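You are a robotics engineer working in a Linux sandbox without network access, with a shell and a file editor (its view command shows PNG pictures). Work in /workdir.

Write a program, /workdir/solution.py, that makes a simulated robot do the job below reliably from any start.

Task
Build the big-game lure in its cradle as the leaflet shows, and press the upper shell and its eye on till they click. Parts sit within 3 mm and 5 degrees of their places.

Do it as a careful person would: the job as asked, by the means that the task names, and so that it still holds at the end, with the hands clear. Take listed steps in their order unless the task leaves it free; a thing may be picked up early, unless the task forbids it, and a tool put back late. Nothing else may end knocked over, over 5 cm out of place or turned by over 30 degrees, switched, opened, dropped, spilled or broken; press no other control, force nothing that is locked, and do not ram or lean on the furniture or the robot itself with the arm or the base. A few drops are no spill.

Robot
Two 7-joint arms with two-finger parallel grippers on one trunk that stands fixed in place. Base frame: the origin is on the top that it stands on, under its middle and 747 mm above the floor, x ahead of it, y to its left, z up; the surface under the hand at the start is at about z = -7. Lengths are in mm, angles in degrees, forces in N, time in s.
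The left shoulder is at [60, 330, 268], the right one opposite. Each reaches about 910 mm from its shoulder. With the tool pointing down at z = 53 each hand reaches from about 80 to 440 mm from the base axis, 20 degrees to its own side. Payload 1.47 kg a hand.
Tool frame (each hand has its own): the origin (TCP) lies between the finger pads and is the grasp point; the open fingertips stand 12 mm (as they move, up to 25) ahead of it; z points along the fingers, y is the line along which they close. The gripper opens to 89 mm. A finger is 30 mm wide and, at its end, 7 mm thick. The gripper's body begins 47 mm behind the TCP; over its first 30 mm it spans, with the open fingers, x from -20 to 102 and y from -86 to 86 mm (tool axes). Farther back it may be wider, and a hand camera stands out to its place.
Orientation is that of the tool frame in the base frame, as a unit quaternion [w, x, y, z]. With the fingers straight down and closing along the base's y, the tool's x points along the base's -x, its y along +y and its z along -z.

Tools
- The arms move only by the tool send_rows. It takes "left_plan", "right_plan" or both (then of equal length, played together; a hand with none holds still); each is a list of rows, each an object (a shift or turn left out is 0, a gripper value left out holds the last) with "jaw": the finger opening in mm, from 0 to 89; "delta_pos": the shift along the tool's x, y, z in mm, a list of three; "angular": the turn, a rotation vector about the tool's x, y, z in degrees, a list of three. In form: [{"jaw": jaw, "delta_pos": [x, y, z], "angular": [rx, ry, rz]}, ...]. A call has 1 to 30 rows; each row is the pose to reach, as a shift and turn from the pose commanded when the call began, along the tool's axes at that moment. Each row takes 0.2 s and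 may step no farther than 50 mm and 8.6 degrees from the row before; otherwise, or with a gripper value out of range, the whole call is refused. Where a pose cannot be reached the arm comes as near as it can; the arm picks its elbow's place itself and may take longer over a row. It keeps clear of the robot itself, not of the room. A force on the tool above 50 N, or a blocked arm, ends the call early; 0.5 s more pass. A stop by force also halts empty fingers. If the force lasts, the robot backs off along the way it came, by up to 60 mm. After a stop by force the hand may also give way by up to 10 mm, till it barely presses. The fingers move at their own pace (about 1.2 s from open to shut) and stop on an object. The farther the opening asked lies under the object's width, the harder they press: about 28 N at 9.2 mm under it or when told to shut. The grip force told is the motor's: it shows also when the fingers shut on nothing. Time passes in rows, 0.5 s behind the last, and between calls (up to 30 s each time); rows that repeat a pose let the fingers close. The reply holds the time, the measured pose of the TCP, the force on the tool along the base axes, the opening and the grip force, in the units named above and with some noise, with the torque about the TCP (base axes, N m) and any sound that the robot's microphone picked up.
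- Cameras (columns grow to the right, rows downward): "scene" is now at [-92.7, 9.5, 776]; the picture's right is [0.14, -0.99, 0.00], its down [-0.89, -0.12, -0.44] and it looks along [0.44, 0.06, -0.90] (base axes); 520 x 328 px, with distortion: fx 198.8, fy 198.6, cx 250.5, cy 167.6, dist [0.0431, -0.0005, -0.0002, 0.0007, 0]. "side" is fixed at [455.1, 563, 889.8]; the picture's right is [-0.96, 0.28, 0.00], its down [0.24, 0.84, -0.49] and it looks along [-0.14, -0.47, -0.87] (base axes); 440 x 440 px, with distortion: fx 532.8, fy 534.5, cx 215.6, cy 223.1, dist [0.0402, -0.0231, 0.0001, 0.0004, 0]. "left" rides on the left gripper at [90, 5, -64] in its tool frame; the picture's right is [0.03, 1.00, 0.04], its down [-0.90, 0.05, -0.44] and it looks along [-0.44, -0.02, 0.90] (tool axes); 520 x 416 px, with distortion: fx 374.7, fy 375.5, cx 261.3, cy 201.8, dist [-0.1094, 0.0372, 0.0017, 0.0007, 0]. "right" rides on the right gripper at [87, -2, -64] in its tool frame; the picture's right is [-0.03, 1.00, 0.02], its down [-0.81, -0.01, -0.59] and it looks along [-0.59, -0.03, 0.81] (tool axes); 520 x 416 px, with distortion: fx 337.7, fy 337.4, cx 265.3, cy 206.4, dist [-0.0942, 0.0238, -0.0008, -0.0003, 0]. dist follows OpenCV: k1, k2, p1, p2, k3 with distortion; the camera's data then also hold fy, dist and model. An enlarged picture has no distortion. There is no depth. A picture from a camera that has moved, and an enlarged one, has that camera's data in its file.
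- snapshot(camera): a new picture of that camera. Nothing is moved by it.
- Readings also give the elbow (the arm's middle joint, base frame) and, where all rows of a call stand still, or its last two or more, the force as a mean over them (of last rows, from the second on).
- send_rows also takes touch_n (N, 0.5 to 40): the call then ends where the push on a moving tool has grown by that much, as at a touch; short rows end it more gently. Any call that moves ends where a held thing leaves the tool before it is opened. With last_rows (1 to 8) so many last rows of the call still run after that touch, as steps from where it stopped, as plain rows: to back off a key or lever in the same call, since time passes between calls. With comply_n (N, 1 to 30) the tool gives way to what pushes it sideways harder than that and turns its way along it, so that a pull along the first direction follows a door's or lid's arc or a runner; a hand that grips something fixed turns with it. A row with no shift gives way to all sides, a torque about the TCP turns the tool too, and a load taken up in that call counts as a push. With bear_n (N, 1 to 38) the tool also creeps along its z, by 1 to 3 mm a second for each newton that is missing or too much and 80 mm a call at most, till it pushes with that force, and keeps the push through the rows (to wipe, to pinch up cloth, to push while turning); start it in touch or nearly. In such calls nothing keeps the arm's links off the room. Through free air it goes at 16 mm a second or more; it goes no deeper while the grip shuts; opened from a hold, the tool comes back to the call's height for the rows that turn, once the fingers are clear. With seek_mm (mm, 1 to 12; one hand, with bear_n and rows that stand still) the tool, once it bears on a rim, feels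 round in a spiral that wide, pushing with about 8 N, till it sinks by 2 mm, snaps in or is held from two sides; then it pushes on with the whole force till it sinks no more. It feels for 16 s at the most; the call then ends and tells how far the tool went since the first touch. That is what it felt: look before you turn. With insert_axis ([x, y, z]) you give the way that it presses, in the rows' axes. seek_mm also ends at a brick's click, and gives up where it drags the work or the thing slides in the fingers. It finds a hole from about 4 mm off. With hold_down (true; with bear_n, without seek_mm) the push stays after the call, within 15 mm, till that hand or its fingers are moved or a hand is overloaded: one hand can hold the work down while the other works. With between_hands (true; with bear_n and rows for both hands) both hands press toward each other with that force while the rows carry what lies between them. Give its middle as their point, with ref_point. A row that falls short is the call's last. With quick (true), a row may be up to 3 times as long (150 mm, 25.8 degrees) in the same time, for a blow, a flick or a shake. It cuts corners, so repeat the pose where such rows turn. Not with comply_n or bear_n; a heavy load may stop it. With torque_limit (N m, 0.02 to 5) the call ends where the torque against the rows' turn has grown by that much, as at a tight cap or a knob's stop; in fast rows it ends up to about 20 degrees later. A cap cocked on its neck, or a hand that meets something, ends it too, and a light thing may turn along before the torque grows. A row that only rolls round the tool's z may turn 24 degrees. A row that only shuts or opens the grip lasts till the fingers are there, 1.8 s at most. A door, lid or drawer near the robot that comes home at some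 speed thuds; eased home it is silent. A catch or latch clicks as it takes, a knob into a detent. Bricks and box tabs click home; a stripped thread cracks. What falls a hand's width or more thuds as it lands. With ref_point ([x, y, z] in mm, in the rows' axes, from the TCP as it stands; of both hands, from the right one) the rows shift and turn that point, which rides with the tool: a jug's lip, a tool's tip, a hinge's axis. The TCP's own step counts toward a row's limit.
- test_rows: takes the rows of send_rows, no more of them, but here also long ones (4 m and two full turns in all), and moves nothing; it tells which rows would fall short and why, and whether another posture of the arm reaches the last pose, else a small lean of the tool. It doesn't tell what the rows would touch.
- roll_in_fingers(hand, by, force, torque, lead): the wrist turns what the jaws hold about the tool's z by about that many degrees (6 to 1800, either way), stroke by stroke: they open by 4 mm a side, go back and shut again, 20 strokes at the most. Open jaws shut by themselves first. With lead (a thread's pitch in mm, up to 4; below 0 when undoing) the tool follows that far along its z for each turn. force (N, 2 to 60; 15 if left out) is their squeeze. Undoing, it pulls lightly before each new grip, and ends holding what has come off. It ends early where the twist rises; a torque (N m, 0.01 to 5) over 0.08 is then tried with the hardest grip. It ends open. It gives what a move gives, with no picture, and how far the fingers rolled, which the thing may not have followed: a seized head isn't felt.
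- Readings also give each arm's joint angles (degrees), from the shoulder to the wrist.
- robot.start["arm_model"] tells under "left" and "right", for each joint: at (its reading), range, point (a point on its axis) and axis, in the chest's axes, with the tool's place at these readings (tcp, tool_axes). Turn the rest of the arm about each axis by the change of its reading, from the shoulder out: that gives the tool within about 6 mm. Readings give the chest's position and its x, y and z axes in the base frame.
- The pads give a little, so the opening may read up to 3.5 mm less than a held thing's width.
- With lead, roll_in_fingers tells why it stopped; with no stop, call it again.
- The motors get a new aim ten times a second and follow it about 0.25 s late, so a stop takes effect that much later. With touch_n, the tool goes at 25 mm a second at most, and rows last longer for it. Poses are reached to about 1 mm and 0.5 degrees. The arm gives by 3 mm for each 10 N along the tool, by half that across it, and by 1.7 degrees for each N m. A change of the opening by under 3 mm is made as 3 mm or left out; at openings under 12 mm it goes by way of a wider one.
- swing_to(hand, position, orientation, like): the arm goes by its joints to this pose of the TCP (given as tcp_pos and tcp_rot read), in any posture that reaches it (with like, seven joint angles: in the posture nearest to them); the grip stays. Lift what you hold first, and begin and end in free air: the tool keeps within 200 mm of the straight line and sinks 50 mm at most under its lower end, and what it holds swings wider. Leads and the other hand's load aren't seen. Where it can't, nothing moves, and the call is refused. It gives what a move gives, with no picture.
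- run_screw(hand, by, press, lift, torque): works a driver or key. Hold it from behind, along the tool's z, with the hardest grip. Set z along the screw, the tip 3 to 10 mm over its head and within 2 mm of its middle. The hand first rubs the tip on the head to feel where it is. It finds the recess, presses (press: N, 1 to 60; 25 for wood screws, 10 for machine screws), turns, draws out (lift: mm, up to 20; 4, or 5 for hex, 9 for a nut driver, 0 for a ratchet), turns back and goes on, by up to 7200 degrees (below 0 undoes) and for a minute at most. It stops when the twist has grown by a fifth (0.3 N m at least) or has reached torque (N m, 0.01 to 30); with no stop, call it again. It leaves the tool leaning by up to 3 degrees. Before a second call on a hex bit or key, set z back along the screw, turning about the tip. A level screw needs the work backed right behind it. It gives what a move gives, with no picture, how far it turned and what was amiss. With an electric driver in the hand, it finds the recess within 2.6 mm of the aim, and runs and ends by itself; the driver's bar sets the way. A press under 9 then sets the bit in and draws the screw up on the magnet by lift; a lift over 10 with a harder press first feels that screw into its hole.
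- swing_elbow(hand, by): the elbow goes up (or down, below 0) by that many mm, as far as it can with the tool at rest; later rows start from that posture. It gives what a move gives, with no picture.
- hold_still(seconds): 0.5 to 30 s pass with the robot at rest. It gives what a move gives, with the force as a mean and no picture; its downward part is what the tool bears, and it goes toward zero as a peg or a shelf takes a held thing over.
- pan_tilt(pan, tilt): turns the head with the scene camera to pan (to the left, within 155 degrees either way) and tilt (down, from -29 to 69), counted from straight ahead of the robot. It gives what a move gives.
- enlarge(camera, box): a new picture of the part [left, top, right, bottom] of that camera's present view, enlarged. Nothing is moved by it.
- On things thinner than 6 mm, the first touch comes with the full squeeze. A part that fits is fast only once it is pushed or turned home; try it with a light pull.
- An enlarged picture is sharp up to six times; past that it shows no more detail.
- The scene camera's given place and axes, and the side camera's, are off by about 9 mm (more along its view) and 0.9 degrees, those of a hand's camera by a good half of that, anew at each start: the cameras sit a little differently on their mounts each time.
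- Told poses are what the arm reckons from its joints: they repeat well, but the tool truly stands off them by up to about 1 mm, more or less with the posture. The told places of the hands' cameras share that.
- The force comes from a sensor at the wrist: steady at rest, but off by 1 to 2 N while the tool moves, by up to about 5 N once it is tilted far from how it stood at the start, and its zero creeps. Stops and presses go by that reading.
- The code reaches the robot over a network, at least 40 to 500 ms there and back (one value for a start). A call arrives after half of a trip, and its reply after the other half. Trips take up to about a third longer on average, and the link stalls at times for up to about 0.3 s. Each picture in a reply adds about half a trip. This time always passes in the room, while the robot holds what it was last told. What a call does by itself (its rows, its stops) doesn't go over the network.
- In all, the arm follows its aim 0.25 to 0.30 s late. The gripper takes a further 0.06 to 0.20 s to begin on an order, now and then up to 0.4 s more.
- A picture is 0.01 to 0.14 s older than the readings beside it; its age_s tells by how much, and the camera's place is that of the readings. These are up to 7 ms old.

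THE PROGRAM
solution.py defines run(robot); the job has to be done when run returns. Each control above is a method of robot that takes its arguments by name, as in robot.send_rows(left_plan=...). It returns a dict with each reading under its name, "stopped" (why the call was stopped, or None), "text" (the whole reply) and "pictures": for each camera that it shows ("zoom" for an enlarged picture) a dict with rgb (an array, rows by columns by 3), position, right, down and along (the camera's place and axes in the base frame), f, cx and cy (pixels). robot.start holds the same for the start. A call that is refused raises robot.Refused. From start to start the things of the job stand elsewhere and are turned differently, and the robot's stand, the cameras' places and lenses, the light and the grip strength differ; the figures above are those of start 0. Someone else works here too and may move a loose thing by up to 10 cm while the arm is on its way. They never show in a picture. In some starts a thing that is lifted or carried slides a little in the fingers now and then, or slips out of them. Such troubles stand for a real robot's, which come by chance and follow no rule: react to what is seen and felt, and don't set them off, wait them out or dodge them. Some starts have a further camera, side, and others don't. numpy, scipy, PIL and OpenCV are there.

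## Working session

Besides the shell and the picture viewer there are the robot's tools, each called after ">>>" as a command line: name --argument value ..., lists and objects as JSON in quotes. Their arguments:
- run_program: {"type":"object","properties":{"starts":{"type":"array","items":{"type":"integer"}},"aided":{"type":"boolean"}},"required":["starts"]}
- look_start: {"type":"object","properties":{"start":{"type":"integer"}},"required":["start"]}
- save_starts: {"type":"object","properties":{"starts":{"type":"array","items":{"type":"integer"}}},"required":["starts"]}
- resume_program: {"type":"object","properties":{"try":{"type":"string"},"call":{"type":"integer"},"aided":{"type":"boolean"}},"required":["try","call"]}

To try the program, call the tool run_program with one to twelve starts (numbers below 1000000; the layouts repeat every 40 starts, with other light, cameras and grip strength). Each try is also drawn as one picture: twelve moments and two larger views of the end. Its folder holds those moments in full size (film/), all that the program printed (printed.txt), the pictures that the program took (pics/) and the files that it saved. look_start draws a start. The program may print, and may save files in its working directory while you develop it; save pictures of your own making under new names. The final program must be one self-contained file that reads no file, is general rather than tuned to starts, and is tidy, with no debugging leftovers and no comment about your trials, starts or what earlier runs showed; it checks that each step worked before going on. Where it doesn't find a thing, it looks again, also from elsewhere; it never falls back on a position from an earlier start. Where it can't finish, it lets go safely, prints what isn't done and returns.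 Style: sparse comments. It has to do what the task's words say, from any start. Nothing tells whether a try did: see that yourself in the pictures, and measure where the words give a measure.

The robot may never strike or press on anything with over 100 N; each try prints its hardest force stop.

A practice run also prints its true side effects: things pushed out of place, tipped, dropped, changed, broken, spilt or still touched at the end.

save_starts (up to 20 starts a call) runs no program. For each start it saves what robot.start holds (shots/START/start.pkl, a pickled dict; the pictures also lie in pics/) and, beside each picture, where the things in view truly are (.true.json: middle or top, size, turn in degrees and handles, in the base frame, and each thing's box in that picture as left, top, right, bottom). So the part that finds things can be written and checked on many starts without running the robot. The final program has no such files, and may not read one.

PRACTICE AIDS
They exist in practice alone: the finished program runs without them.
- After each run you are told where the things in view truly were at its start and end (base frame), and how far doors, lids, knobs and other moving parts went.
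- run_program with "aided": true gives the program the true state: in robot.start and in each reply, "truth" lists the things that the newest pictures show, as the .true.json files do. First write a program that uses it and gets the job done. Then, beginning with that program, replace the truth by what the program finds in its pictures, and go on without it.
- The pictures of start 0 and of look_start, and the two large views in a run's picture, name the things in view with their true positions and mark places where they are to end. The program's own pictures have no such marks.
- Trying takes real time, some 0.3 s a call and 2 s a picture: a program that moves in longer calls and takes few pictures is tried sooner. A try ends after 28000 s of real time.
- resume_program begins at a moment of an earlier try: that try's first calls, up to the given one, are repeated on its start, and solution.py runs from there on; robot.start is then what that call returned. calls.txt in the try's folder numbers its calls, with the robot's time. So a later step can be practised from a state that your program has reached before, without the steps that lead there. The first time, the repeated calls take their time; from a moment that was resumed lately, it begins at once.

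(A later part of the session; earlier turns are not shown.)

```bash
cd /workdir && wc -l src/*.py && cat build.sh && cat src/a_geo.py
```

```text
  307 src/a_geo.py
  401 src/b_vision.py
  167 src/c_arm.py
   66 src/d_1room.py
   67 src/d_2grips.py
  553 src/d_3job.py
   46 src/dev.py
   26 src/e1.py
   57 src/e2.py
   26 src/e3.py
   64 src/x0.py
 1780 total
#!/bin/bash
cd /workdir; cat src/a_geo.py src/b_vision.py src/c_arm.py src/d_*.py "$@" > solution.py; python3 -c "import ast;ast.parse(open('solution.py').read())"
"""Builds the big-game lure in its cradle. Lengths in mm, angles in degrees, poses as 4x4 matrices."""
from collections import namedtuple
from itertools import islice, product

import cv2
import numpy as np
from scipy.interpolate import CubicSpline
from scipy.spatial import ConvexHull
from scipy.spatial.transform import Rotation

UP = np.array([0.0, 0.0, 1.0])
NOTHING = np.zeros((0, 3))


# ---------------------------------------------------------------- poses

def shift(x=0.0, y=0.0, z=0.0):
    pose = np.eye(4)
    pose[:3, 3] = x, y, z
    return pose


def turn(x=0.0, y=0.0, z=0.0):
    pose = np.eye(4)
    pose[:3, :3] = cv2.Rodrigues(np.radians([x, y, z]))[0]
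    return pose


def inv(pose):
    return np.linalg.inv(pose)


def apply(pose, points):
    return np.asarray(points, float) @ pose[:3, :3].T + pose[:3, 3]


def norm(v):
    return np.linalg.norm(v, axis=-1)


def unit(v):
    return v / (norm(v)[..., None] + 1e-12)


def wrap(angle):
    return (angle + 180) % 360 - 180


def heading(v):
    return np.degrees(np.arctan2(v[..., 1], v[..., 0]))


def angle_between(a, b):
    return np.degrees(np.arccos(np.clip((unit(a) * unit(b)).sum(-1), -1, 1)))


def rotvec(pose):
    return Rotation.from_matrix(pose[:3, :3]).as_rotvec(degrees=True)


def nudged(pose, twist, pivot):
    """The pose turned by twist[3:] about the pivot and shifted by twist[:3]."""
    return shift(*(pivot + twist[:3])) @ turn(*twist[3:]) @ shift(*-pivot) @ pose


def facing_down(yaw, lean=0.0):
    """Tool orientation with the camera on the side of yaw; a positive lean raises the camera."""
    return turn(z=yaw) @ turn(x=180) @ turn(y=lean)


# ---------------------------------------------------------------- shapes, at nominal size

SHELL_HEIGHT = 17.0
SHELL_FLOOR = -13.6
CRADLE_HEIGHT = 20.0
BOARD_HEIGHT = 9.0
STUD = (80.0, 3.0)
# x, half width and wall thickness along the lure's outline
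OUTLINE = [(105, 0, 3.1), (103.7, 4.85, 3.0), (98.9, 10.1, 2.85), (89.5, 15.8, 2.85), (73.9, 21.55, 3.0),
           (53.2, 25.97, 3.15), (28.6, 27.75, 3.15), (-1, 27.15, 3.1), (-35.4, 23.8, 2.85),
           (-69.9, 17.86, 2.45), (-91.5, 13.3, 2.45), (-100.7, 9.7, 2.85), (-104.1, 5.3, 3.2), (-105, 0, 3.2)]
# height and inset of a shell's wall
DOME = [(0, 0), (6, 0.03), (10, 0.34), (13, 0.96), (15, 2.6), (16.4, 4.2), (17, 6.4)]
# radius, length, chamfer
CYLINDERS = {"weight": (6.5, 26.0, 1.0), "rattle": (8.0, 26.0, 1.2), "hanger": (5.5, 23.5, 1.0)}
# kind, x, y and yaw of the sockets, in the leaflet's order
SOCKETS = [("weight", -50, -7, 0), ("weight", -26, -10.5, 0), ("weight", -2, -12.5, 0),
           ("rattle", 14, 12.5, 0), ("rattle", 44, 10, 0),
           ("hanger", 91, 0, 0), ("hanger", 28, -13.8, -90), ("hanger", -91, 0, 180)]
LIP_SLOT = shift(70.06, -13.15) @ turn(z=-50.2)
ROUND = ("weight", "rattle", "eye")
BRIGHT, DARK = 1, -1


def circle(radius, x=0.0, y=0.0, z=0.0, count=48):
    a = np.linspace(0, 2 * np.pi, count + 1)
    return np.c_[x + radius * np.cos(a), y + radius * np.sin(a), np.full(count + 1, float(z))]


def lathe(profile, x=0.0, y=0.0, count=48):
    return np.concatenate([circle(radius, x, y, z, count)[1:] for radius, z in profile])


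def grid(xs, ys, zs):
    return np.array(list(product(xs, ys, zs)), float)


def polyline(corners, pieces=4):
    corners = np.array(corners, float)
    at = np.linspace(0, len(corners) - 1, pieces * (len(corners) - 1) + 1)
    return np.column_stack([np.interp(at, range(len(corners)), column) for column in corners.T])


def mark(line, half_width=0.0, tone=0, normal=UP):
    """Rows of point, tangent, surface normal (zero for a wire), half width (zero for an edge) and tone."""
    rows = np.zeros((len(line) - 1, 11))
    rows[:, :3], rows[:, 3:6] = (line[1:] + line[:-1]) / 2, unit(line[1:] - line[:-1])
    rows[:, 6:9], rows[:, 9], rows[:, 10] = normal, half_width, tone
    return rows


def ring_mark(radius, x, y, z, count=24, **style):
    return mark(circle(radius / np.cos(np.pi / count), x, y, z, count), **style)


def outline(inset=0.0, z=0.0, count=160):
    """The lure's closed outline and the wall's thickness along it."""
    half = np.array(OUTLINE, float)
    knots = np.r_[half, half[-2::-1] * [1, -1, 1]]
    along = np.r_[0, np.cumsum(norm(np.diff(knots[:, :2], axis=0)))]
    curve = CubicSpline(along, knots, bc_type="periodic")(np.linspace(0, along[-1], count + 1))
    return np.c_[curve[:, :2] * [1 - inset / 100, 1 - inset / 28], np.full(count + 1, float(z))], curve[:, 2]


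class Solid:
    """A convex body."""

    def __init__(self, corners):
        self.corners = corners
        self.planes = np.unique(ConvexHull(corners).equations.round(5), axis=0)

    def blocks(self, eye, points, grow):
        """Whether the body, grown a little, lies between the eye and each point."""
        rate = (points - eye) @ self.planes[:, :3].T + 1e-9
        crossing = (grow - self.planes[:, :3] @ eye - self.planes[:, 3]) / rate
        return np.where(rate < 0, crossing, 0).max(1) < np.where(rate > 0, crossing, 1).min(1)

    def drape(self, line):
        top = self.planes[self.planes[:, 2] > 0.05]
        return np.c_[line, (-(line @ top[:, :2].T + top[:, 3]) / top[:, 2]).min(1)]

    def cloud(self, step):
        spans = [np.linspace(a, b, int((b - a) / step) + 2) for a, b in zip(self.corners.min(0), self.corners.max(0))]
        points = grid(*spans)
        return np.r_[points[(points @ self.planes[:, :3].T + self.planes[:, 3]).max(1) < 0.3], self.corners[::3]]


class Shape:
    """What a part looks like: the outlines of its convex solids and the marks on it."""

    def __init__(self, scale, solids, marks, hollow=False):
        self.solids = [Solid(scale * corners) for corners in solids]
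        self.marks = np.concatenate(marks)
        self.marks[:, [0, 1, 2, 9]] *= scale
        self.hollow = hollow
        points = np.concatenate([solid.corners for solid in self.solids])
        self.centre = (points.min(0) + points.max(0)) / 2
        points = np.r_[points, self.marks[:, :3]]
        self.radius = norm(points - self.centre).max()
        self.step = 3.0 if self.radius > 60 else 1.2
        self.cloud = np.concatenate([solid.cloud(self.step + 2) for solid in self.solids] + [self.marks[::2, :3]])

    def outline_marks(self, solid, pixels, eye):
        hull = solid.corners[cv2.convexHull(pixels.astype(np.float32), returnPoints=False).ravel()]
        sides = np.roll(hull, -1, axis=0) - hull
        along = np.r_[0, np.cumsum(norm(np.cross(sides, unit(hull - eye))))]
        at = np.interp(np.arange(0.1, along[-1], self.step), along, range(len(along)))
        side = at.astype(int)
        rows = np.zeros((len(at), 11))
        rows[:, :3], rows[:, 3:6] = hull[side] + (at - side)[:, None] * sides[side], unit(sides[side])
        for other in self.solids:
            if other is not solid:
                rows = rows[~other.blocks(eye, 2 * rows[:, :3] - eye, -0.05)]
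        return rows

    def seen_marks(self, pose, view):
        """The marks and outlines that show in the view, in the part's frame."""
        eye = apply(inv(pose), view.eye)
        rows = self.marks.copy()
        sight = unit(eye - rows[:, :3])
        wire = norm(rows[:, 6:9]) == 0
        rows[wire, 6:9] = sight[wire]
        rows = rows[(rows[:, 6:9] * sight).sum(1) > 0.15]
        if not self.hollow:
            for solid in self.solids:
                rows = rows[~solid.blocks(eye, rows[:, :3], -0.1)]
            rows = np.concatenate([rows] + [self.outline_marks(solid, view.project(apply(pose, solid.corners)), eye)
                                            for solid in self.solids])
        return rows


def cradle_shape(scale):
    spots = [(x, side * y) for x, y in ((99.7, 15.3), (-102.6, 14.35)) for side in (-1, 1)]
    pegs = [lathe([(4, 0), (4, 7.3), (1.8, 11.3)], x, y, 24) for x, y in spots]
    return Shape(scale, pegs, [mark(outline(-1.95)[0], 0.7, DARK), ring_mark(6, *STUD, 0)])


def lower_shape(scale):
    edge, wall = outline()
    middle = edge + np.cross(UP, unit(np.gradient(edge, axis=0))) * wall[:, None] / 2
    marks = [mark(middle, (wall[1:] + wall[:-1]) / 4, BRIGHT)]
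    for kind, x, y, _ in SOCKETS:
        top = -5.4 if kind == "hanger" else -3.4
        marks.append(ring_mark(CYLINDERS[kind][0] + 1.25, x, y, top, half_width=0.78, tone=BRIGHT))
    for rib in ([(-4, 2.78, -3), (4, 2.78, -3)], [(-4, -2.78, -3), (4, -2.78, -3)], [(-13, -3, -3), (-13, 3, -3)]):
        marks.append(mark(apply(LIP_SLOT, polyline(rib)), 0.82, BRIGHT))
    marks += [ring_mark(1.2, x, y, 8.15, 6) for x, y in ((-71, 2), (69, 8))]
    return Shape(scale, [np.concatenate([outline(inset, -z, 60)[0] for z, inset in DOME])], marks, hollow=True)


def upper_shape(scale):
    dome = Solid(np.concatenate([outline(inset, z, 120)[0] for z, inset in DOME]))
    lines = [([(56.73, 16.8), (53.54, 2.86), (56.72, -11.23), (62, -18.6)], 0.6),
             ([(60.86, -6.75), (63.1, -14.68), (67, -18.2)], 1.25), ([(88.07, -5.47), (96.63, -3.77)], 0.6)]
    for k in range(-6, 6):
        stripe = np.array([(-0.2, 6.88 if k % 2 else 4.06), (-3.11, 13.53), (1.39, 20.68)]) + [9.59 * k, 0]
        lines.append((stripe if k > -4 else stripe[:2], 1.2))
    marks = [mark(dome.drape(polyline(line)), half_width, DARK) for line, half_width in lines]
    return Shape(scale, [dome.corners], marks + [ring_mark(2.05, *STUD, 20.9, 12)])


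def cylinder_shape(scale, kind):
    radius, length, chamfer = CYLINDERS[kind]
    face = radius - chamfer
    marks = [ring_mark(face, 0, 0, length), ring_mark(face, 0, 0, 0, normal=-UP),
             ring_mark(radius, 0, 0, length - chamfer), ring_mark(radius, 0, 0, chamfer, normal=-UP)]
    if kind == "hanger":
        marks += [ring_mark(4.15, 20.6, 0, length / 2, half_width=0.9, normal=0),
                  mark(polyline([(6, 0, length / 2), (15, 0, length / 2)], 10), 0.9, normal=0)]
    return Shape(scale, [lathe([(face, 0), (radius, chamfer), (radius, length - chamfer), (face, length)])], marks)


def lip_shape(scale):
    profile = [(24.6, 13.6), (27.4, 16.7), (43.45, 16.7), (50.9, 10.6), (52.8, 0)]
    blade = np.concatenate([grid([x], (-1.38, 1.38), (-z, z)) for x, z in profile])
    neck = grid((0, 25.5), (-1.38, 1.38), (-13.6, 13.6))
    marks = []
    for side in (-1, 1):
        marks.append(ring_mark(2.65, 0, 0, 13.6 * side, 16, normal=side * UP)[2:-2])
        for y in (-1.38, 1.38):
            for start, end, z in ((3, 24, 13.6 * side), (28, 43, 16.7 * side)):
                marks.append(mark(polyline([(start, y, z), (end, y, z)], 8), normal=side * UP))
    return Shape(scale, [blade, neck, lathe([(2.65, -13.6), (2.65, 13.6)], count=24)], marks)


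def eye_shape(scale):
    body = lathe([(7.2, 0), (7.2, 3.95), (6.9, 5.65), (5.6, 7.0), (3.95, 7.4)])
    return Shape(scale, [body], [ring_mark(3.95, 0, 0, 7.4)])


def make_shapes(scale):
    shapes = {kind: cylinder_shape(scale, kind) for kind in CYLINDERS}
    shapes.update({"cradle": cradle_shape(scale), "lower shell": lower_shape(scale),
                   "upper shell": upper_shape(scale), "lip": lip_shape(scale), "eye": eye_shape(scale)})
    return shapes


def tip_reach(opening):
    """How far the fingertips stand ahead of the TCP."""
    return np.sqrt(55 ** 2 - (opening / 2 - 9) ** 2) - 30


def finger_boxes(opening):
    """Spans in x, y and z of the fingers, in the tool frame."""
    tip, pad = tip_reach(opening), opening / 2
    boxes = []
    for side in (-1, 1):
        boxes += [[(-15.5, 15.5), sorted((side * pad, side * (pad + 7))), (tip - 42, tip)],
                  [(-9, 9), sorted((side * pad, side * (pad + 13))), (tip - 42, tip - 8)],
                  [(-15.5, 15.5), sorted((side * (pad + 2), side * (pad + 42))), (-60, tip - 40)]]
    return boxes


def hand_boxes(opening):
    body = [[(-38, 38), (-58, 58), (-150, -45)], [(-62, -30), (-18, 18), (-116, -72)],
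            [(30, 114), (-24, 24), (-125, -56)], [(-60, 60), (-60, 60), (-300, -150)]]
    return np.array(finger_boxes(opening) + body, float)



HAND_CORNERS = np.concatenate([grid(*box) for box in [*hand_boxes(89), *finger_boxes(18)]])


def tool_yaw(pose):
    return heading(pose[:3, 1]) + 90


def lowest(pose, load=NOTHING):
    return apply(pose, np.r_[HAND_CORNERS, load])[:, 2].min()


def hand_gap(pose, opening, points):
    """How far the hand at this pose stays from the points."""
    local = apply(inv(pose), points)
    local = local[(np.abs(local - [26, 0, -132]) < [98, max(70, opening / 2 + 52), 168]).all(1), None]
    boxes = hand_boxes(opening)
    return np.maximum(boxes[..., 0] - local, local - boxes[..., 1]).max(2).min(initial=10.0)
```

```bash
cd /workdir && cat src/b_vision.py
```

```text
# ---------------------------------------------------------------- pictures

def camera_pose(picture):
    pose = shift(*picture["position"])
    pose[:3, :3] = Rotation.from_matrix(np.c_[picture["right"], picture["down"], picture["along"]]).as_matrix()
    return pose


class View:
    """Enlarged pictures from one camera pose, joined into one pinhole picture."""

    def __init__(self, pictures, mount_error=np.eye(4), balance=1.0):
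        self.told = camera_pose(pictures[-1])
        self.correct(mount_error)
        self.f = float(np.mean([p["f"] for p in pictures]))
        spans = np.array([(np.array([(0, 0), p["rgb"].shape[1::-1]]) - [p["cx"], p["cy"]]) * self.f / p["f"]
                          for p in pictures])
        self.centre = -spans[:, 0].min(0)
        self.size = np.round(spans[:, 1].max(0) + self.centre).astype(int)
        total = np.zeros((self.size[1], self.size[0], 4), np.float32)
        for picture, span in zip(pictures, spans):
            tile = np.dstack([picture["rgb"], np.ones(picture["rgb"].shape[:2])]).astype(np.float32)
            warp = np.c_[np.eye(2) * self.f / picture["f"], span[0] + self.centre]
            tile = cv2.warpAffine(tile, warp, tuple(self.size))
            shared = (tile[..., 3] > 0.99) & (total[..., 3] > 0.99)
            if shared.sum() > 100:
                before = total[shared][:, :3].sum(1) / total[shared][:, 3]
                tile[..., :3] *= np.median((before + 1) / (tile[shared][:, :3].sum(1) + 1))
            total += tile
        self.rgb = cv2.GaussianBlur(total[..., :3] / np.maximum(total[..., 3:], 0.01), (0, 0), 0.8)
        self.rgb *= balance * np.clip(180 / (np.percentile(self.rgb[::4, ::4].max(2), 88) + 1), 0.8, 2)
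        self.blockers = []

    def correct(self, mount_error):
        self.pose = self.told @ mount_error
        self.eye = self.pose[:3, 3]

    def project(self, points):
        local = (points - self.eye) @ self.pose[:3, :3]
        return local[..., :2] / np.maximum(local[..., 2:], 1) * self.f + self.centre

    def rays(self, pixels):
        flat = (np.asarray(pixels, float) - self.centre) / self.f
        return flat @ self.pose[:3, :2].T + self.pose[:3, 2]

    def on_level(self, rays, z):
        return self.eye + rays * (z - self.eye[2]) / np.minimum(rays[..., 2:], -1e-3)

    def pixel_size(self, point):
        return max((point - self.eye) @ self.pose[:3, 2], 1) / self.f

    def sample(self, pixels, blur=0.0):
        rgb = cv2.GaussianBlur(self.rgb, (0, 0), blur) if blur > 0.5 else self.rgb
        return cv2.remap(rgb, pixels.astype(np.float32), None, cv2.INTER_CUBIC, borderMode=cv2.BORDER_REPLICATE)

    def colours(self, points):
        return self.sample(self.project(points[None]))[0]

    def frames(self, points):
        pixels = self.project(points)
        return ((pixels > 5) & (pixels < self.size - 6)).all(-1)

    def shows(self, points, blockers=(), grow=0.4):
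        free = self.frames(points)
        for solid, pose in [*self.blockers, *blockers]:
            back = inv(pose)
            free &= ~solid.blocks(apply(back, self.eye), apply(back, points), grow)
        return free

    def plan(self, centre, radius, pixel):
        """The picture laid on the level of centre, indexed by x and y, and the point of each cell."""
        steps = np.arange(-int(radius / pixel), int(radius / pixel) + 1) * pixel
        points = centre + np.stack(np.meshgrid(steps, steps, [0.0], indexing="ij"), -1)[:, :, 0]
        return self.sample(self.project(points), 0.45 * pixel / self.pixel_size(centre)), points


def match(shape, poses, view, radius, pixel, keep=1, blockers=()):
    """Slides each pose level by up to radius to where its edges agree best with the view; keeps the best unlike ones."""
    centre = apply(poses[0], shape.centre)
    half = int((1.15 * shape.radius + 12) / pixel)
    flat, points = view.plan(centre, radius + half * pixel, pixel)
    flat = cv2.GaussianBlur(flat, (0, 0), 0.6)
    gx, gy = np.gradient(flat, axis=(0, 1))
    xx, yy, xy = (cv2.GaussianBlur(v.sum(2), (0, 0), 0.6) for v in (gx * gx, gy * gy, gx * gy))
    floor = 25 + 0.5 * cv2.GaussianBlur(xx + yy, (0, 0), 2.5)
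    field = np.dstack([xx - yy, 2 * xy]) / (xx + yy + floor)[..., None]
    field[~view.frames(points)] = 0
    field -= cv2.GaussianBlur(field, (0, 0), 5)
    found = []
    for pose in poses:
        rows = shape.seen_marks(pose, view)
        if radius < 25:
            rows = rows[view.shows(apply(pose, rows[:, :3]), blockers)]
        if len(rows) < 10:
            continue
        spots, ahead = (view.on_level(apply(pose, rows[:, :3] + d * rows[:, 3:6]) - view.eye, centre[2]) for d in (0, 0.1))
        normals = np.cross(UP, unit(ahead - spots))
        doubled = np.radians(2 * heading(normals))
        template = np.zeros((2 * half + 1, 2 * half + 1, 2), np.float32)
        for side in (-1, 1):
            cells = np.round((spots + side * rows[:, 9:10] * normals - centre) / pixel).astype(int)
            cells = np.clip(cells + half, 0, 2 * half)
            np.add.at(template, (cells[:, 0], cells[:, 1]), np.c_[np.cos(doubled), np.sin(doubled)])
        scores = cv2.matchTemplate(field, template, cv2.TM_CCORR) / (2 * len(rows))
        i, j = np.unravel_index(scores.argmax(), scores.shape)
        found.append((scores[i, j], shift(*(points[i + half, j + half] - centre)) @ pose))
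    kept = []
    for _, pose in sorted(found, key=lambda entry: -entry[0]):
        if len(kept) < keep and all(norm(rotvec(inv(pose) @ other)) > 20 or norm((pose - other)[:3, 3]) > 20
                                    for other in kept):
            kept.append(pose)
    return kept


def trace(shape, pose, view, reach, blockers=()):
    """Looks up to reach beside each visible mark for its picture.

    Gives the marks' points, the normals of the planes of sight in which they were found, and weights."""
    rows = shape.seen_marks(pose, view)
    rows = rows[view.shows(apply(pose, rows[:, :3]), blockers)]
    if not len(rows):
        return np.zeros((0, 3)), np.zeros((0, 3)), np.zeros(0)
    across = unit(np.cross(rows[:, 6:9], rows[:, 3:6])) * rows[:, 9:10]
    pixels, ahead, beside = (view.project(apply(pose, rows[:, :3] + d)) for d in (0, 0.1 * rows[:, 3:6], across))
    tangents = unit(ahead - pixels)
    normals = tangents[:, ::-1] * [1, -1]
    half_widths = np.abs(((beside - pixels) * normals).sum(1))
    half_widths = np.where(rows[:, 9] > 0, np.maximum(half_widths, 1.2), 0)
    span = int(np.clip(reach / view.pixel_size(apply(pose, shape.centre)), 2, 60))
    offsets = np.arange(-span - 1, span + 1.1, 0.5)
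    strength, tones = 1.0, rows[:, 10:]
    for side in (-1, 1):
        line = pixels[:, None] + (offsets + side * half_widths[:, None])[..., None] * normals[:, None]
        colours = sum(view.sample(line + d * tangents[:, None]) for d in (-1.5, 0, 1.5)) / 3
        slope = colours[:, 2:] - colours[:, :-2]
        strength = strength * np.where(tones == 0, norm(slope) / 1.7, np.maximum(-side * tones * slope.mean(2), 0))
    strength, offsets = np.sqrt(strength), offsets[2:-2]
    before, peak, after = strength[:, :-2], strength[:, 1:-1], strength[:, 2:]
    merit = np.sqrt(peak) * ((peak >= before) & (peak > after)) * np.exp(-0.8 * (offsets / span) ** 2)
    best = np.arange(len(rows)), merit.argmax(1)
    fine = 0.25 * (after[best] - before[best]) / (np.abs(2 * peak[best] - before[best] - after[best]) + 1e-6)
    found = pixels + (offsets[best[1]] + np.clip(fine, -0.5, 0.5))[:, None] * normals
    weights = np.clip((peak[best] - 1.0) / 2.5, 0, 1) * (merit[best] > 0)
    return rows[:, :3], unit(np.cross(view.rays(found), view.rays(found + tangents))), weights


def robust_step(jacobian, residuals, weights, widths, sigmas, offset):
    """Gauss-Newton step with a prior; residuals beyond their widths count less and less."""
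    step = np.zeros(len(sigmas))
    for _ in range(4):
        w = weights / (1 + ((residuals + jacobian @ step) / widths) ** 2) ** 2
        step = -np.linalg.solve(jacobian.T @ (jacobian * w[:, None]) + np.diag(sigmas ** -2.0),
                                jacobian.T @ (w * residuals) + offset / sigmas ** 2)
    return step


def fit(shape, pose, views, sigmas, reaches=(1.5, 1.0, 0.6, 0.4), axes=np.eye(3), blockers=()):
    """Draws the pose onto the edges in the views, within sigmas (three shifts, three turns) along the axes.

    Gives the pose as the last view has it, and the share of the marks found in the worst view."""
    sigmas = np.r_[sigmas, np.full(3 * len(views) - 3, 0.25), np.full(3, 1e-3)]
    state = np.zeros(len(sigmas))
    for reach in reaches:
        pivot = apply(pose, shape.centre)
        blocks = []
        for k, view in enumerate(views):
            own = slice(6 + 3 * k, 9 + 3 * k)
            points, planes, weights = trace(shape, shift(*state[own]) @ pose, view, reach, blockers)
            points = apply(pose, points)
            jacobian = np.zeros((len(points), len(state)))
            jacobian[:, :6] = np.c_[planes @ axes, np.radians(np.cross(points - pivot, planes)) @ axes]
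            jacobian[:, own] = planes
            residuals = ((points + state[own] - view.eye) * planes).sum(1)
            blocks.append((jacobian, residuals, weights, np.full(len(points), view.pixel_size(pivot))))
        jacobian, residuals, weights, pixel = map(np.concatenate, zip(*blocks))
        step = robust_step(jacobian, residuals, weights / np.maximum(0.2, pixel) ** 2,
                           np.maximum(0.5 * reach, pixel), sigmas, state)
        state += step
        pose = nudged(pose, np.r_[axes @ step[:3], axes @ step[3:6]], pivot)
    shares = [(weights * np.exp(-((residuals + jacobian @ step) / np.maximum(0.25, pixel)) ** 2)).sum()
              / max(len(weights), 25) for jacobian, residuals, weights, pixel in blocks]
    return pose, min(shares)


def best_fit(shape, poses, views, sigmas, **options):
    fits = [fit(shape, pose, views, sigmas, **options) for pose in poses]
    return max(fits, key=lambda entry: entry[1], default=(None, 0.0))


def solve_mount(shape, sightings, scale_sigma, height=None):
    """From (view, pose) sightings of one level part, and its height if known: the camera's error on its mount,
    the part's pose, its size against the shape's, and how far the sightings disagree."""
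    traces = [trace(shape, pose, view, 0.6) for view, pose in sightings]
    traces = [(points, planes @ view.pose[:3, :3], w) for (points, planes, w), (view, _) in zip(traces, sightings)]
    first = sightings[0][1].copy()
    sigmas = np.r_[4, 4, 9, 0.4, 0.4, 0.4, 30, 30, 30, 5, scale_sigma, np.tile([0.3] * 3 + [0.06] * 3, len(traces))]
    if height is not None:
        first[2, 3], sigmas[8] = height, 0.2

    def unpack(x):
        pose = shift(*(first[:3, 3] + x[6:9])) @ turn(z=heading(first[:3, 0]) + x[9])
        return shift(*x[:3]) @ turn(*x[3:6]), pose, 1 + x[10], x[11:].reshape(-1, 6)

    def residuals(x):
        error, pose, scale, slacks = unpack(x)
        return np.concatenate([
            (apply(inv(view.told @ error) @ nudged(pose, slack, pose[:3, 3]), scale * points) * planes).sum(1)
            for (view, _), (points, planes, _), slack in zip(sightings, traces, slacks)])

    state = np.zeros(len(sigmas))
    weights = np.concatenate([w for _, _, w in traces]) / 0.3 ** 2
    for width in (100, 20, 2, 0.5, 0.3):
        now = residuals(state)
        jacobian = np.column_stack([(residuals(state + d) - now) / 1e-4 for d in 1e-4 * np.eye(len(state))])
        state += robust_step(jacobian, now, weights, width, sigmas, state)
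    error, pose, scale, slacks = unpack(state)
    return error, pose, scale, norm(slacks[:, :3]).max()



# ---------------------------------------------------------------- finding parts

class Part:
    def __init__(self, kind, shape, pose):
        self.kind, self.shape, self.pose = kind, shape, pose

    @property
    def centre(self):
        return apply(self.pose, self.shape.centre)

    @property
    def lying(self):
        return self.pose[2, 2] < 0.7

    def cloud(self):
        return apply(self.pose, self.shape.cloud)

    def silhouette(self, view):
        mask = np.zeros(view.rgb.shape[:2], np.uint8)
        for solid in self.shape.solids:
            pixels = view.project(apply(self.pose, solid.corners)).clip(-2e4, 2e4).round().astype(np.int32)
            cv2.fillConvexPoly(mask, cv2.convexHull(pixels), 1)
        return mask


def solids_of(parts, hollow_too=False):
    return [(solid, part.pose) for part in parts if hollow_too or not part.shape.hollow for solid in part.shape.solids]


def grown(mask, pixels):
    """The mask widened by so many pixels, or narrowed for a negative number."""
    if pixels < 0:
        return cv2.distanceTransform((mask > 0).astype(np.uint8), cv2.DIST_L2, 3) > -pixels
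    return cv2.distanceTransform((mask == 0).astype(np.uint8), cv2.DIST_L2, 3) <= pixels


def green(rgb):
    return rgb[..., 1] > 1.05 * rgb[..., 0] + 3


def wooden(rgb):
    r, g, b = np.moveaxis(rgb, -1, 0)
    return ~green(rgb) & (g > 0.58 * r) & (g > 65) & (b < 0.88 * g)


def kinds_coloured(colour):
    """The kinds of fitting that may have this colour."""
    r, g, b = colour + 3
    yellow = b < 0.6 * g and 0.4 * r < g < 1.4 * r
    allowed = {"weight": yellow or min(r, g) > 215, "eye": yellow, "lip": b < 0.62 * g and 0.35 * r < g < 0.8 * r,
               "rattle": g < 0.68 * r and g - b < 0.3 * r, "hanger": g < 125 and 0.7 * r < g < 1.5 * r and b > 0.42 * g}
    return [kind for kind in allowed if allowed[kind]]


def rests(kind):
    """The ways in which a part of this kind may lie, each with the yaws worth trying."""
    full, half = range(0, 360, 8), range(0, 180, 10)
    return {"weight": [(np.eye(4), [0]), (turn(x=90), half)], "rattle": [(np.eye(4), [0]), (turn(x=90), half)],
            "hanger": [(np.eye(4), full), (turn(x=90), full)], "eye": [(np.eye(4), [0])],
            "lip": [(np.eye(4), full), (turn(y=-7), full), (turn(x=90), full)]}[kind]


def fitting_at(pixel, kinds, shapes, view, level, known):
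    """The fitting that best explains the spot at the pixel, and how well it does."""
    best, blockers = (None, 0.0), solids_of(known)
    for kind in kinds:
        shape = shapes[kind]
        for rest, yaws in rests(kind):
            rest = rest @ shift(*-shape.centre)
            spot = view.on_level(view.rays(pixel), level - apply(rest, shape.cloud)[:, 2].min() + 8 * (kind == "eye"))
            near = [blocker for blocker in blockers if norm(blocker[1][:3, 3] - spot) < 70]
            poses = [shift(*spot) @ turn(z=yaw) @ rest for yaw in yaws]
            for pose in match(shape, poses, view, 28 if kind == "lip" else 12, 0.7, 3, near):
                pose, share = fit(shape, pose, [view], [5, 5, 4, 2, 2, 5], (2, 1.4, 1, 0.6), blockers=near)
                part = Part(kind, shape, pose)
                body = apply(pose, shape.solids[0].cloud(3))
                seen = view.shows(body, near)
                if seen.mean() > 0.5 and kind in kinds_coloured(np.median(view.colours(body[seen]), axis=0)):
                    share -= 0.1 * part.lying
                    best = max(best, (part, share), key=lambda entry: entry[1])
    return best


def standing_out(flat):
    """How much each cell of a plan in mm differs from the mat or wood around it; long or large things don't count."""
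    ground = cv2.medianBlur(flat.clip(0, 255).astype(np.uint8), 55).astype(np.float32)
    r, g, b = np.moveaxis(np.log((flat.clip(0) + 10) / (ground + 10)), 2, 0)
    contrast = cv2.GaussianBlur(cv2.medianBlur(np.hypot(r - g, 0.7 * (b - g)) + 0.6 * np.abs(g), 5), (0, 0), 3)
    ends = circle(40, 40, 40)[:24, :2].round().astype(int).tolist()
    lines = [cv2.line(np.zeros((81, 81), np.uint8), (x, y), (80 - x, 80 - y), 1) for x, y in ends]
    contrast -= np.max([cv2.morphologyEx(contrast, cv2.MORPH_OPEN, line) for line in lines], axis=0)
    return contrast * ~grown(flat.max(2) < 2, 8) * ~grown(grown(~green(flat) & ~wooden(flat), -20), 34)


def find_fittings(shapes, view, level, known):
    """The fittings in the view, other than the known parts; the surest come first."""
    middle = view.on_level(view.rays(view.size / 2), level + 12)
    flat, points = view.plan(middle, min(300, view.size[0] * view.pixel_size(middle)), 1.0)
    free = view.shows(points[::2, ::2].reshape(-1, 3), grow=4).reshape(points[::2, ::2].shape[:2])
    contrast = standing_out(flat) * free.repeat(2, 0).repeat(2, 1)[:len(flat), :len(flat)]
    pixels = view.project(points)
    columns, rows = np.moveaxis(np.clip(pixels, 0, view.size - 1).astype(int), 2, 0)
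    found, explained = {}, [part for part in known if not part.shape.hollow]
    for _ in range(40):
        while explained:
            contrast *= ~grown(explained.pop().silhouette(view)[rows, columns], 4)
        cell = np.unravel_index(contrast.argmax(), contrast.shape)
        if contrast[cell] < 0.2:
            break
        colours = view.colours(circle(4, *points[cell], 6))
        kinds = sorted({kind for colour in [flat[cell], *colours] for kind in kinds_coloured(colour)})
        part, share = fitting_at(pixels[cell], kinds, shapes, view, level, [*known, *found])
        log(seen=(part, share, contrast[cell], _))
        if share > 0.62 and all(norm(part.centre - other.centre) > 9 for other in [*known, *found]):
            found[part] = share
            explained.append(part)
        contrast *= norm(points - points[cell]) > (5 if explained else 11)
    return sorted(found, key=found.get, reverse=True)


def find_shell(kind, shape, view, level):
    """The shell in the view, also where it leans over the edge of something, and how well it fits."""
    middle = view.on_level(view.rays(view.size / 2), level + SHELL_HEIGHT / 2)
    poses = [shift(*middle) @ turn(z=yaw) @ shift(*-shape.centre) for yaw in np.arange(0, 360, 1.5)]
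    fits = []
    for pose in match(shape, poses, view, 260, 1.8, keep=4):
        for roll in (0, -10, 10, -20, 20):
            leaning = [pose @ turn(z=yaw) @ turn(roll, pitch) for yaw in (-2, 0, 2, 180) for pitch in (-3, 0, 3)]
            fits.append(best_fit(shape, match(shape, leaning, view, 25, 1.2), [view], [10, 10, 10, 8, 8, 3],
                                 reaches=(3, 2, 1.5, 1, 0.7, 0.5)))
    pose, share = max(fits, key=lambda entry: entry[1])
    return Part(kind, shape, pose), share


def relocate(part, views, blockers):
    """The pose of a part that lies about where it was thought to, and how well it fits the views."""
    shape = part.shape
    yaws = np.arange(-2, 3) * (1 if shape.radius > 60 else 4)
    turned = [nudged(part.pose, np.r_[0, 0, 0, 0, 0, yaw], part.centre) for yaw in yaws]
    weight, pull = 0.01 * np.eye(3), 0.01 * part.centre
    for view in views:
        pose, _ = best_fit(shape, match(shape, turned, view, 12, 0.7, 1, blockers), [view], [3, 3, 3, 2, 2, 3],
                           reaches=(2.5, 2, 1.4, 1, 0.6), blockers=blockers)
        if pose is None:
            return part.pose, 0.0
        sight = unit(apply(pose, shape.centre) - view.eye)
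        across = np.eye(3) - np.outer(sight, sight)
        weight, pull = weight + across, pull + across @ view.eye
    pose = shift(*(np.linalg.solve(weight, pull) - apply(pose, shape.centre))) @ pose
    return fit(shape, pose, views, [3, 3, 3, 2, 2, 3], blockers=blockers)


def raised_ground(view, table, parts):
    """Points on the boards and cloths that the view shows."""
    flat, points = view.plan(view.on_level(view.rays(view.size / 2), table + BOARD_HEIGHT), 300, 3.0)
    blockers = [(solid, part.pose) for part in parts for solid in part.shape.solids]
    free = view.shows(points.reshape(-1, 3), blockers, 1.0).reshape(flat.shape[:2])
    boards = grown(grown(wooden(flat) & free, -2.5), 2.1)
    cloths = grown(grown((flat[..., 1] < 0.53 * flat[..., 0]) & free, -8), 5)
    cloths[::2] = cloths[:, ::2] = False
    return np.concatenate([points[boards]] + [points[cloths] + z * UP for z in (20, 40, 60)])


def with_ring(shape, pose, views, blockers=()):
    """A hanger's pose, turned about its axis to where the views show its ring, and how clearly they do."""
    wire = shape.marks[norm(shape.marks[:, 6:9]) == 0]
    poses = round_about(pose, 2)
    points = np.concatenate([apply(turned, wire[:, :3]) for turned in poses])
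    tangents = np.concatenate([wire[:, 3:6] @ turned[:3, :3].T for turned in poses])
    total = count = 0
    for view in views:
        across = unit(np.cross(tangents, points - view.eye)) * wire[0, 9]
        colours = view.sample(view.project(np.array([points + d * across for d in (-1.9, 1.9, -0.6, 0, 0.6)])))
        ridge = np.minimum(norm(colours[2:] - colours[0]), norm(colours[2:] - colours[1])).max(0)
        ridge = np.clip((ridge - 0.5 * norm(colours[0] - colours[1]) - 4) / 25, 0, 1)
        seen = view.shows(points, [*blockers, (shape.solids[0], pose)])
        total, count = total + (ridge * seen).reshape(len(poses), -1).sum(1), count + seen.reshape(len(poses), -1).sum(1)
    scores = total / (count + 10)
    global SC; SC = scores
    return poses[scores.argmax()], scores.max()
```

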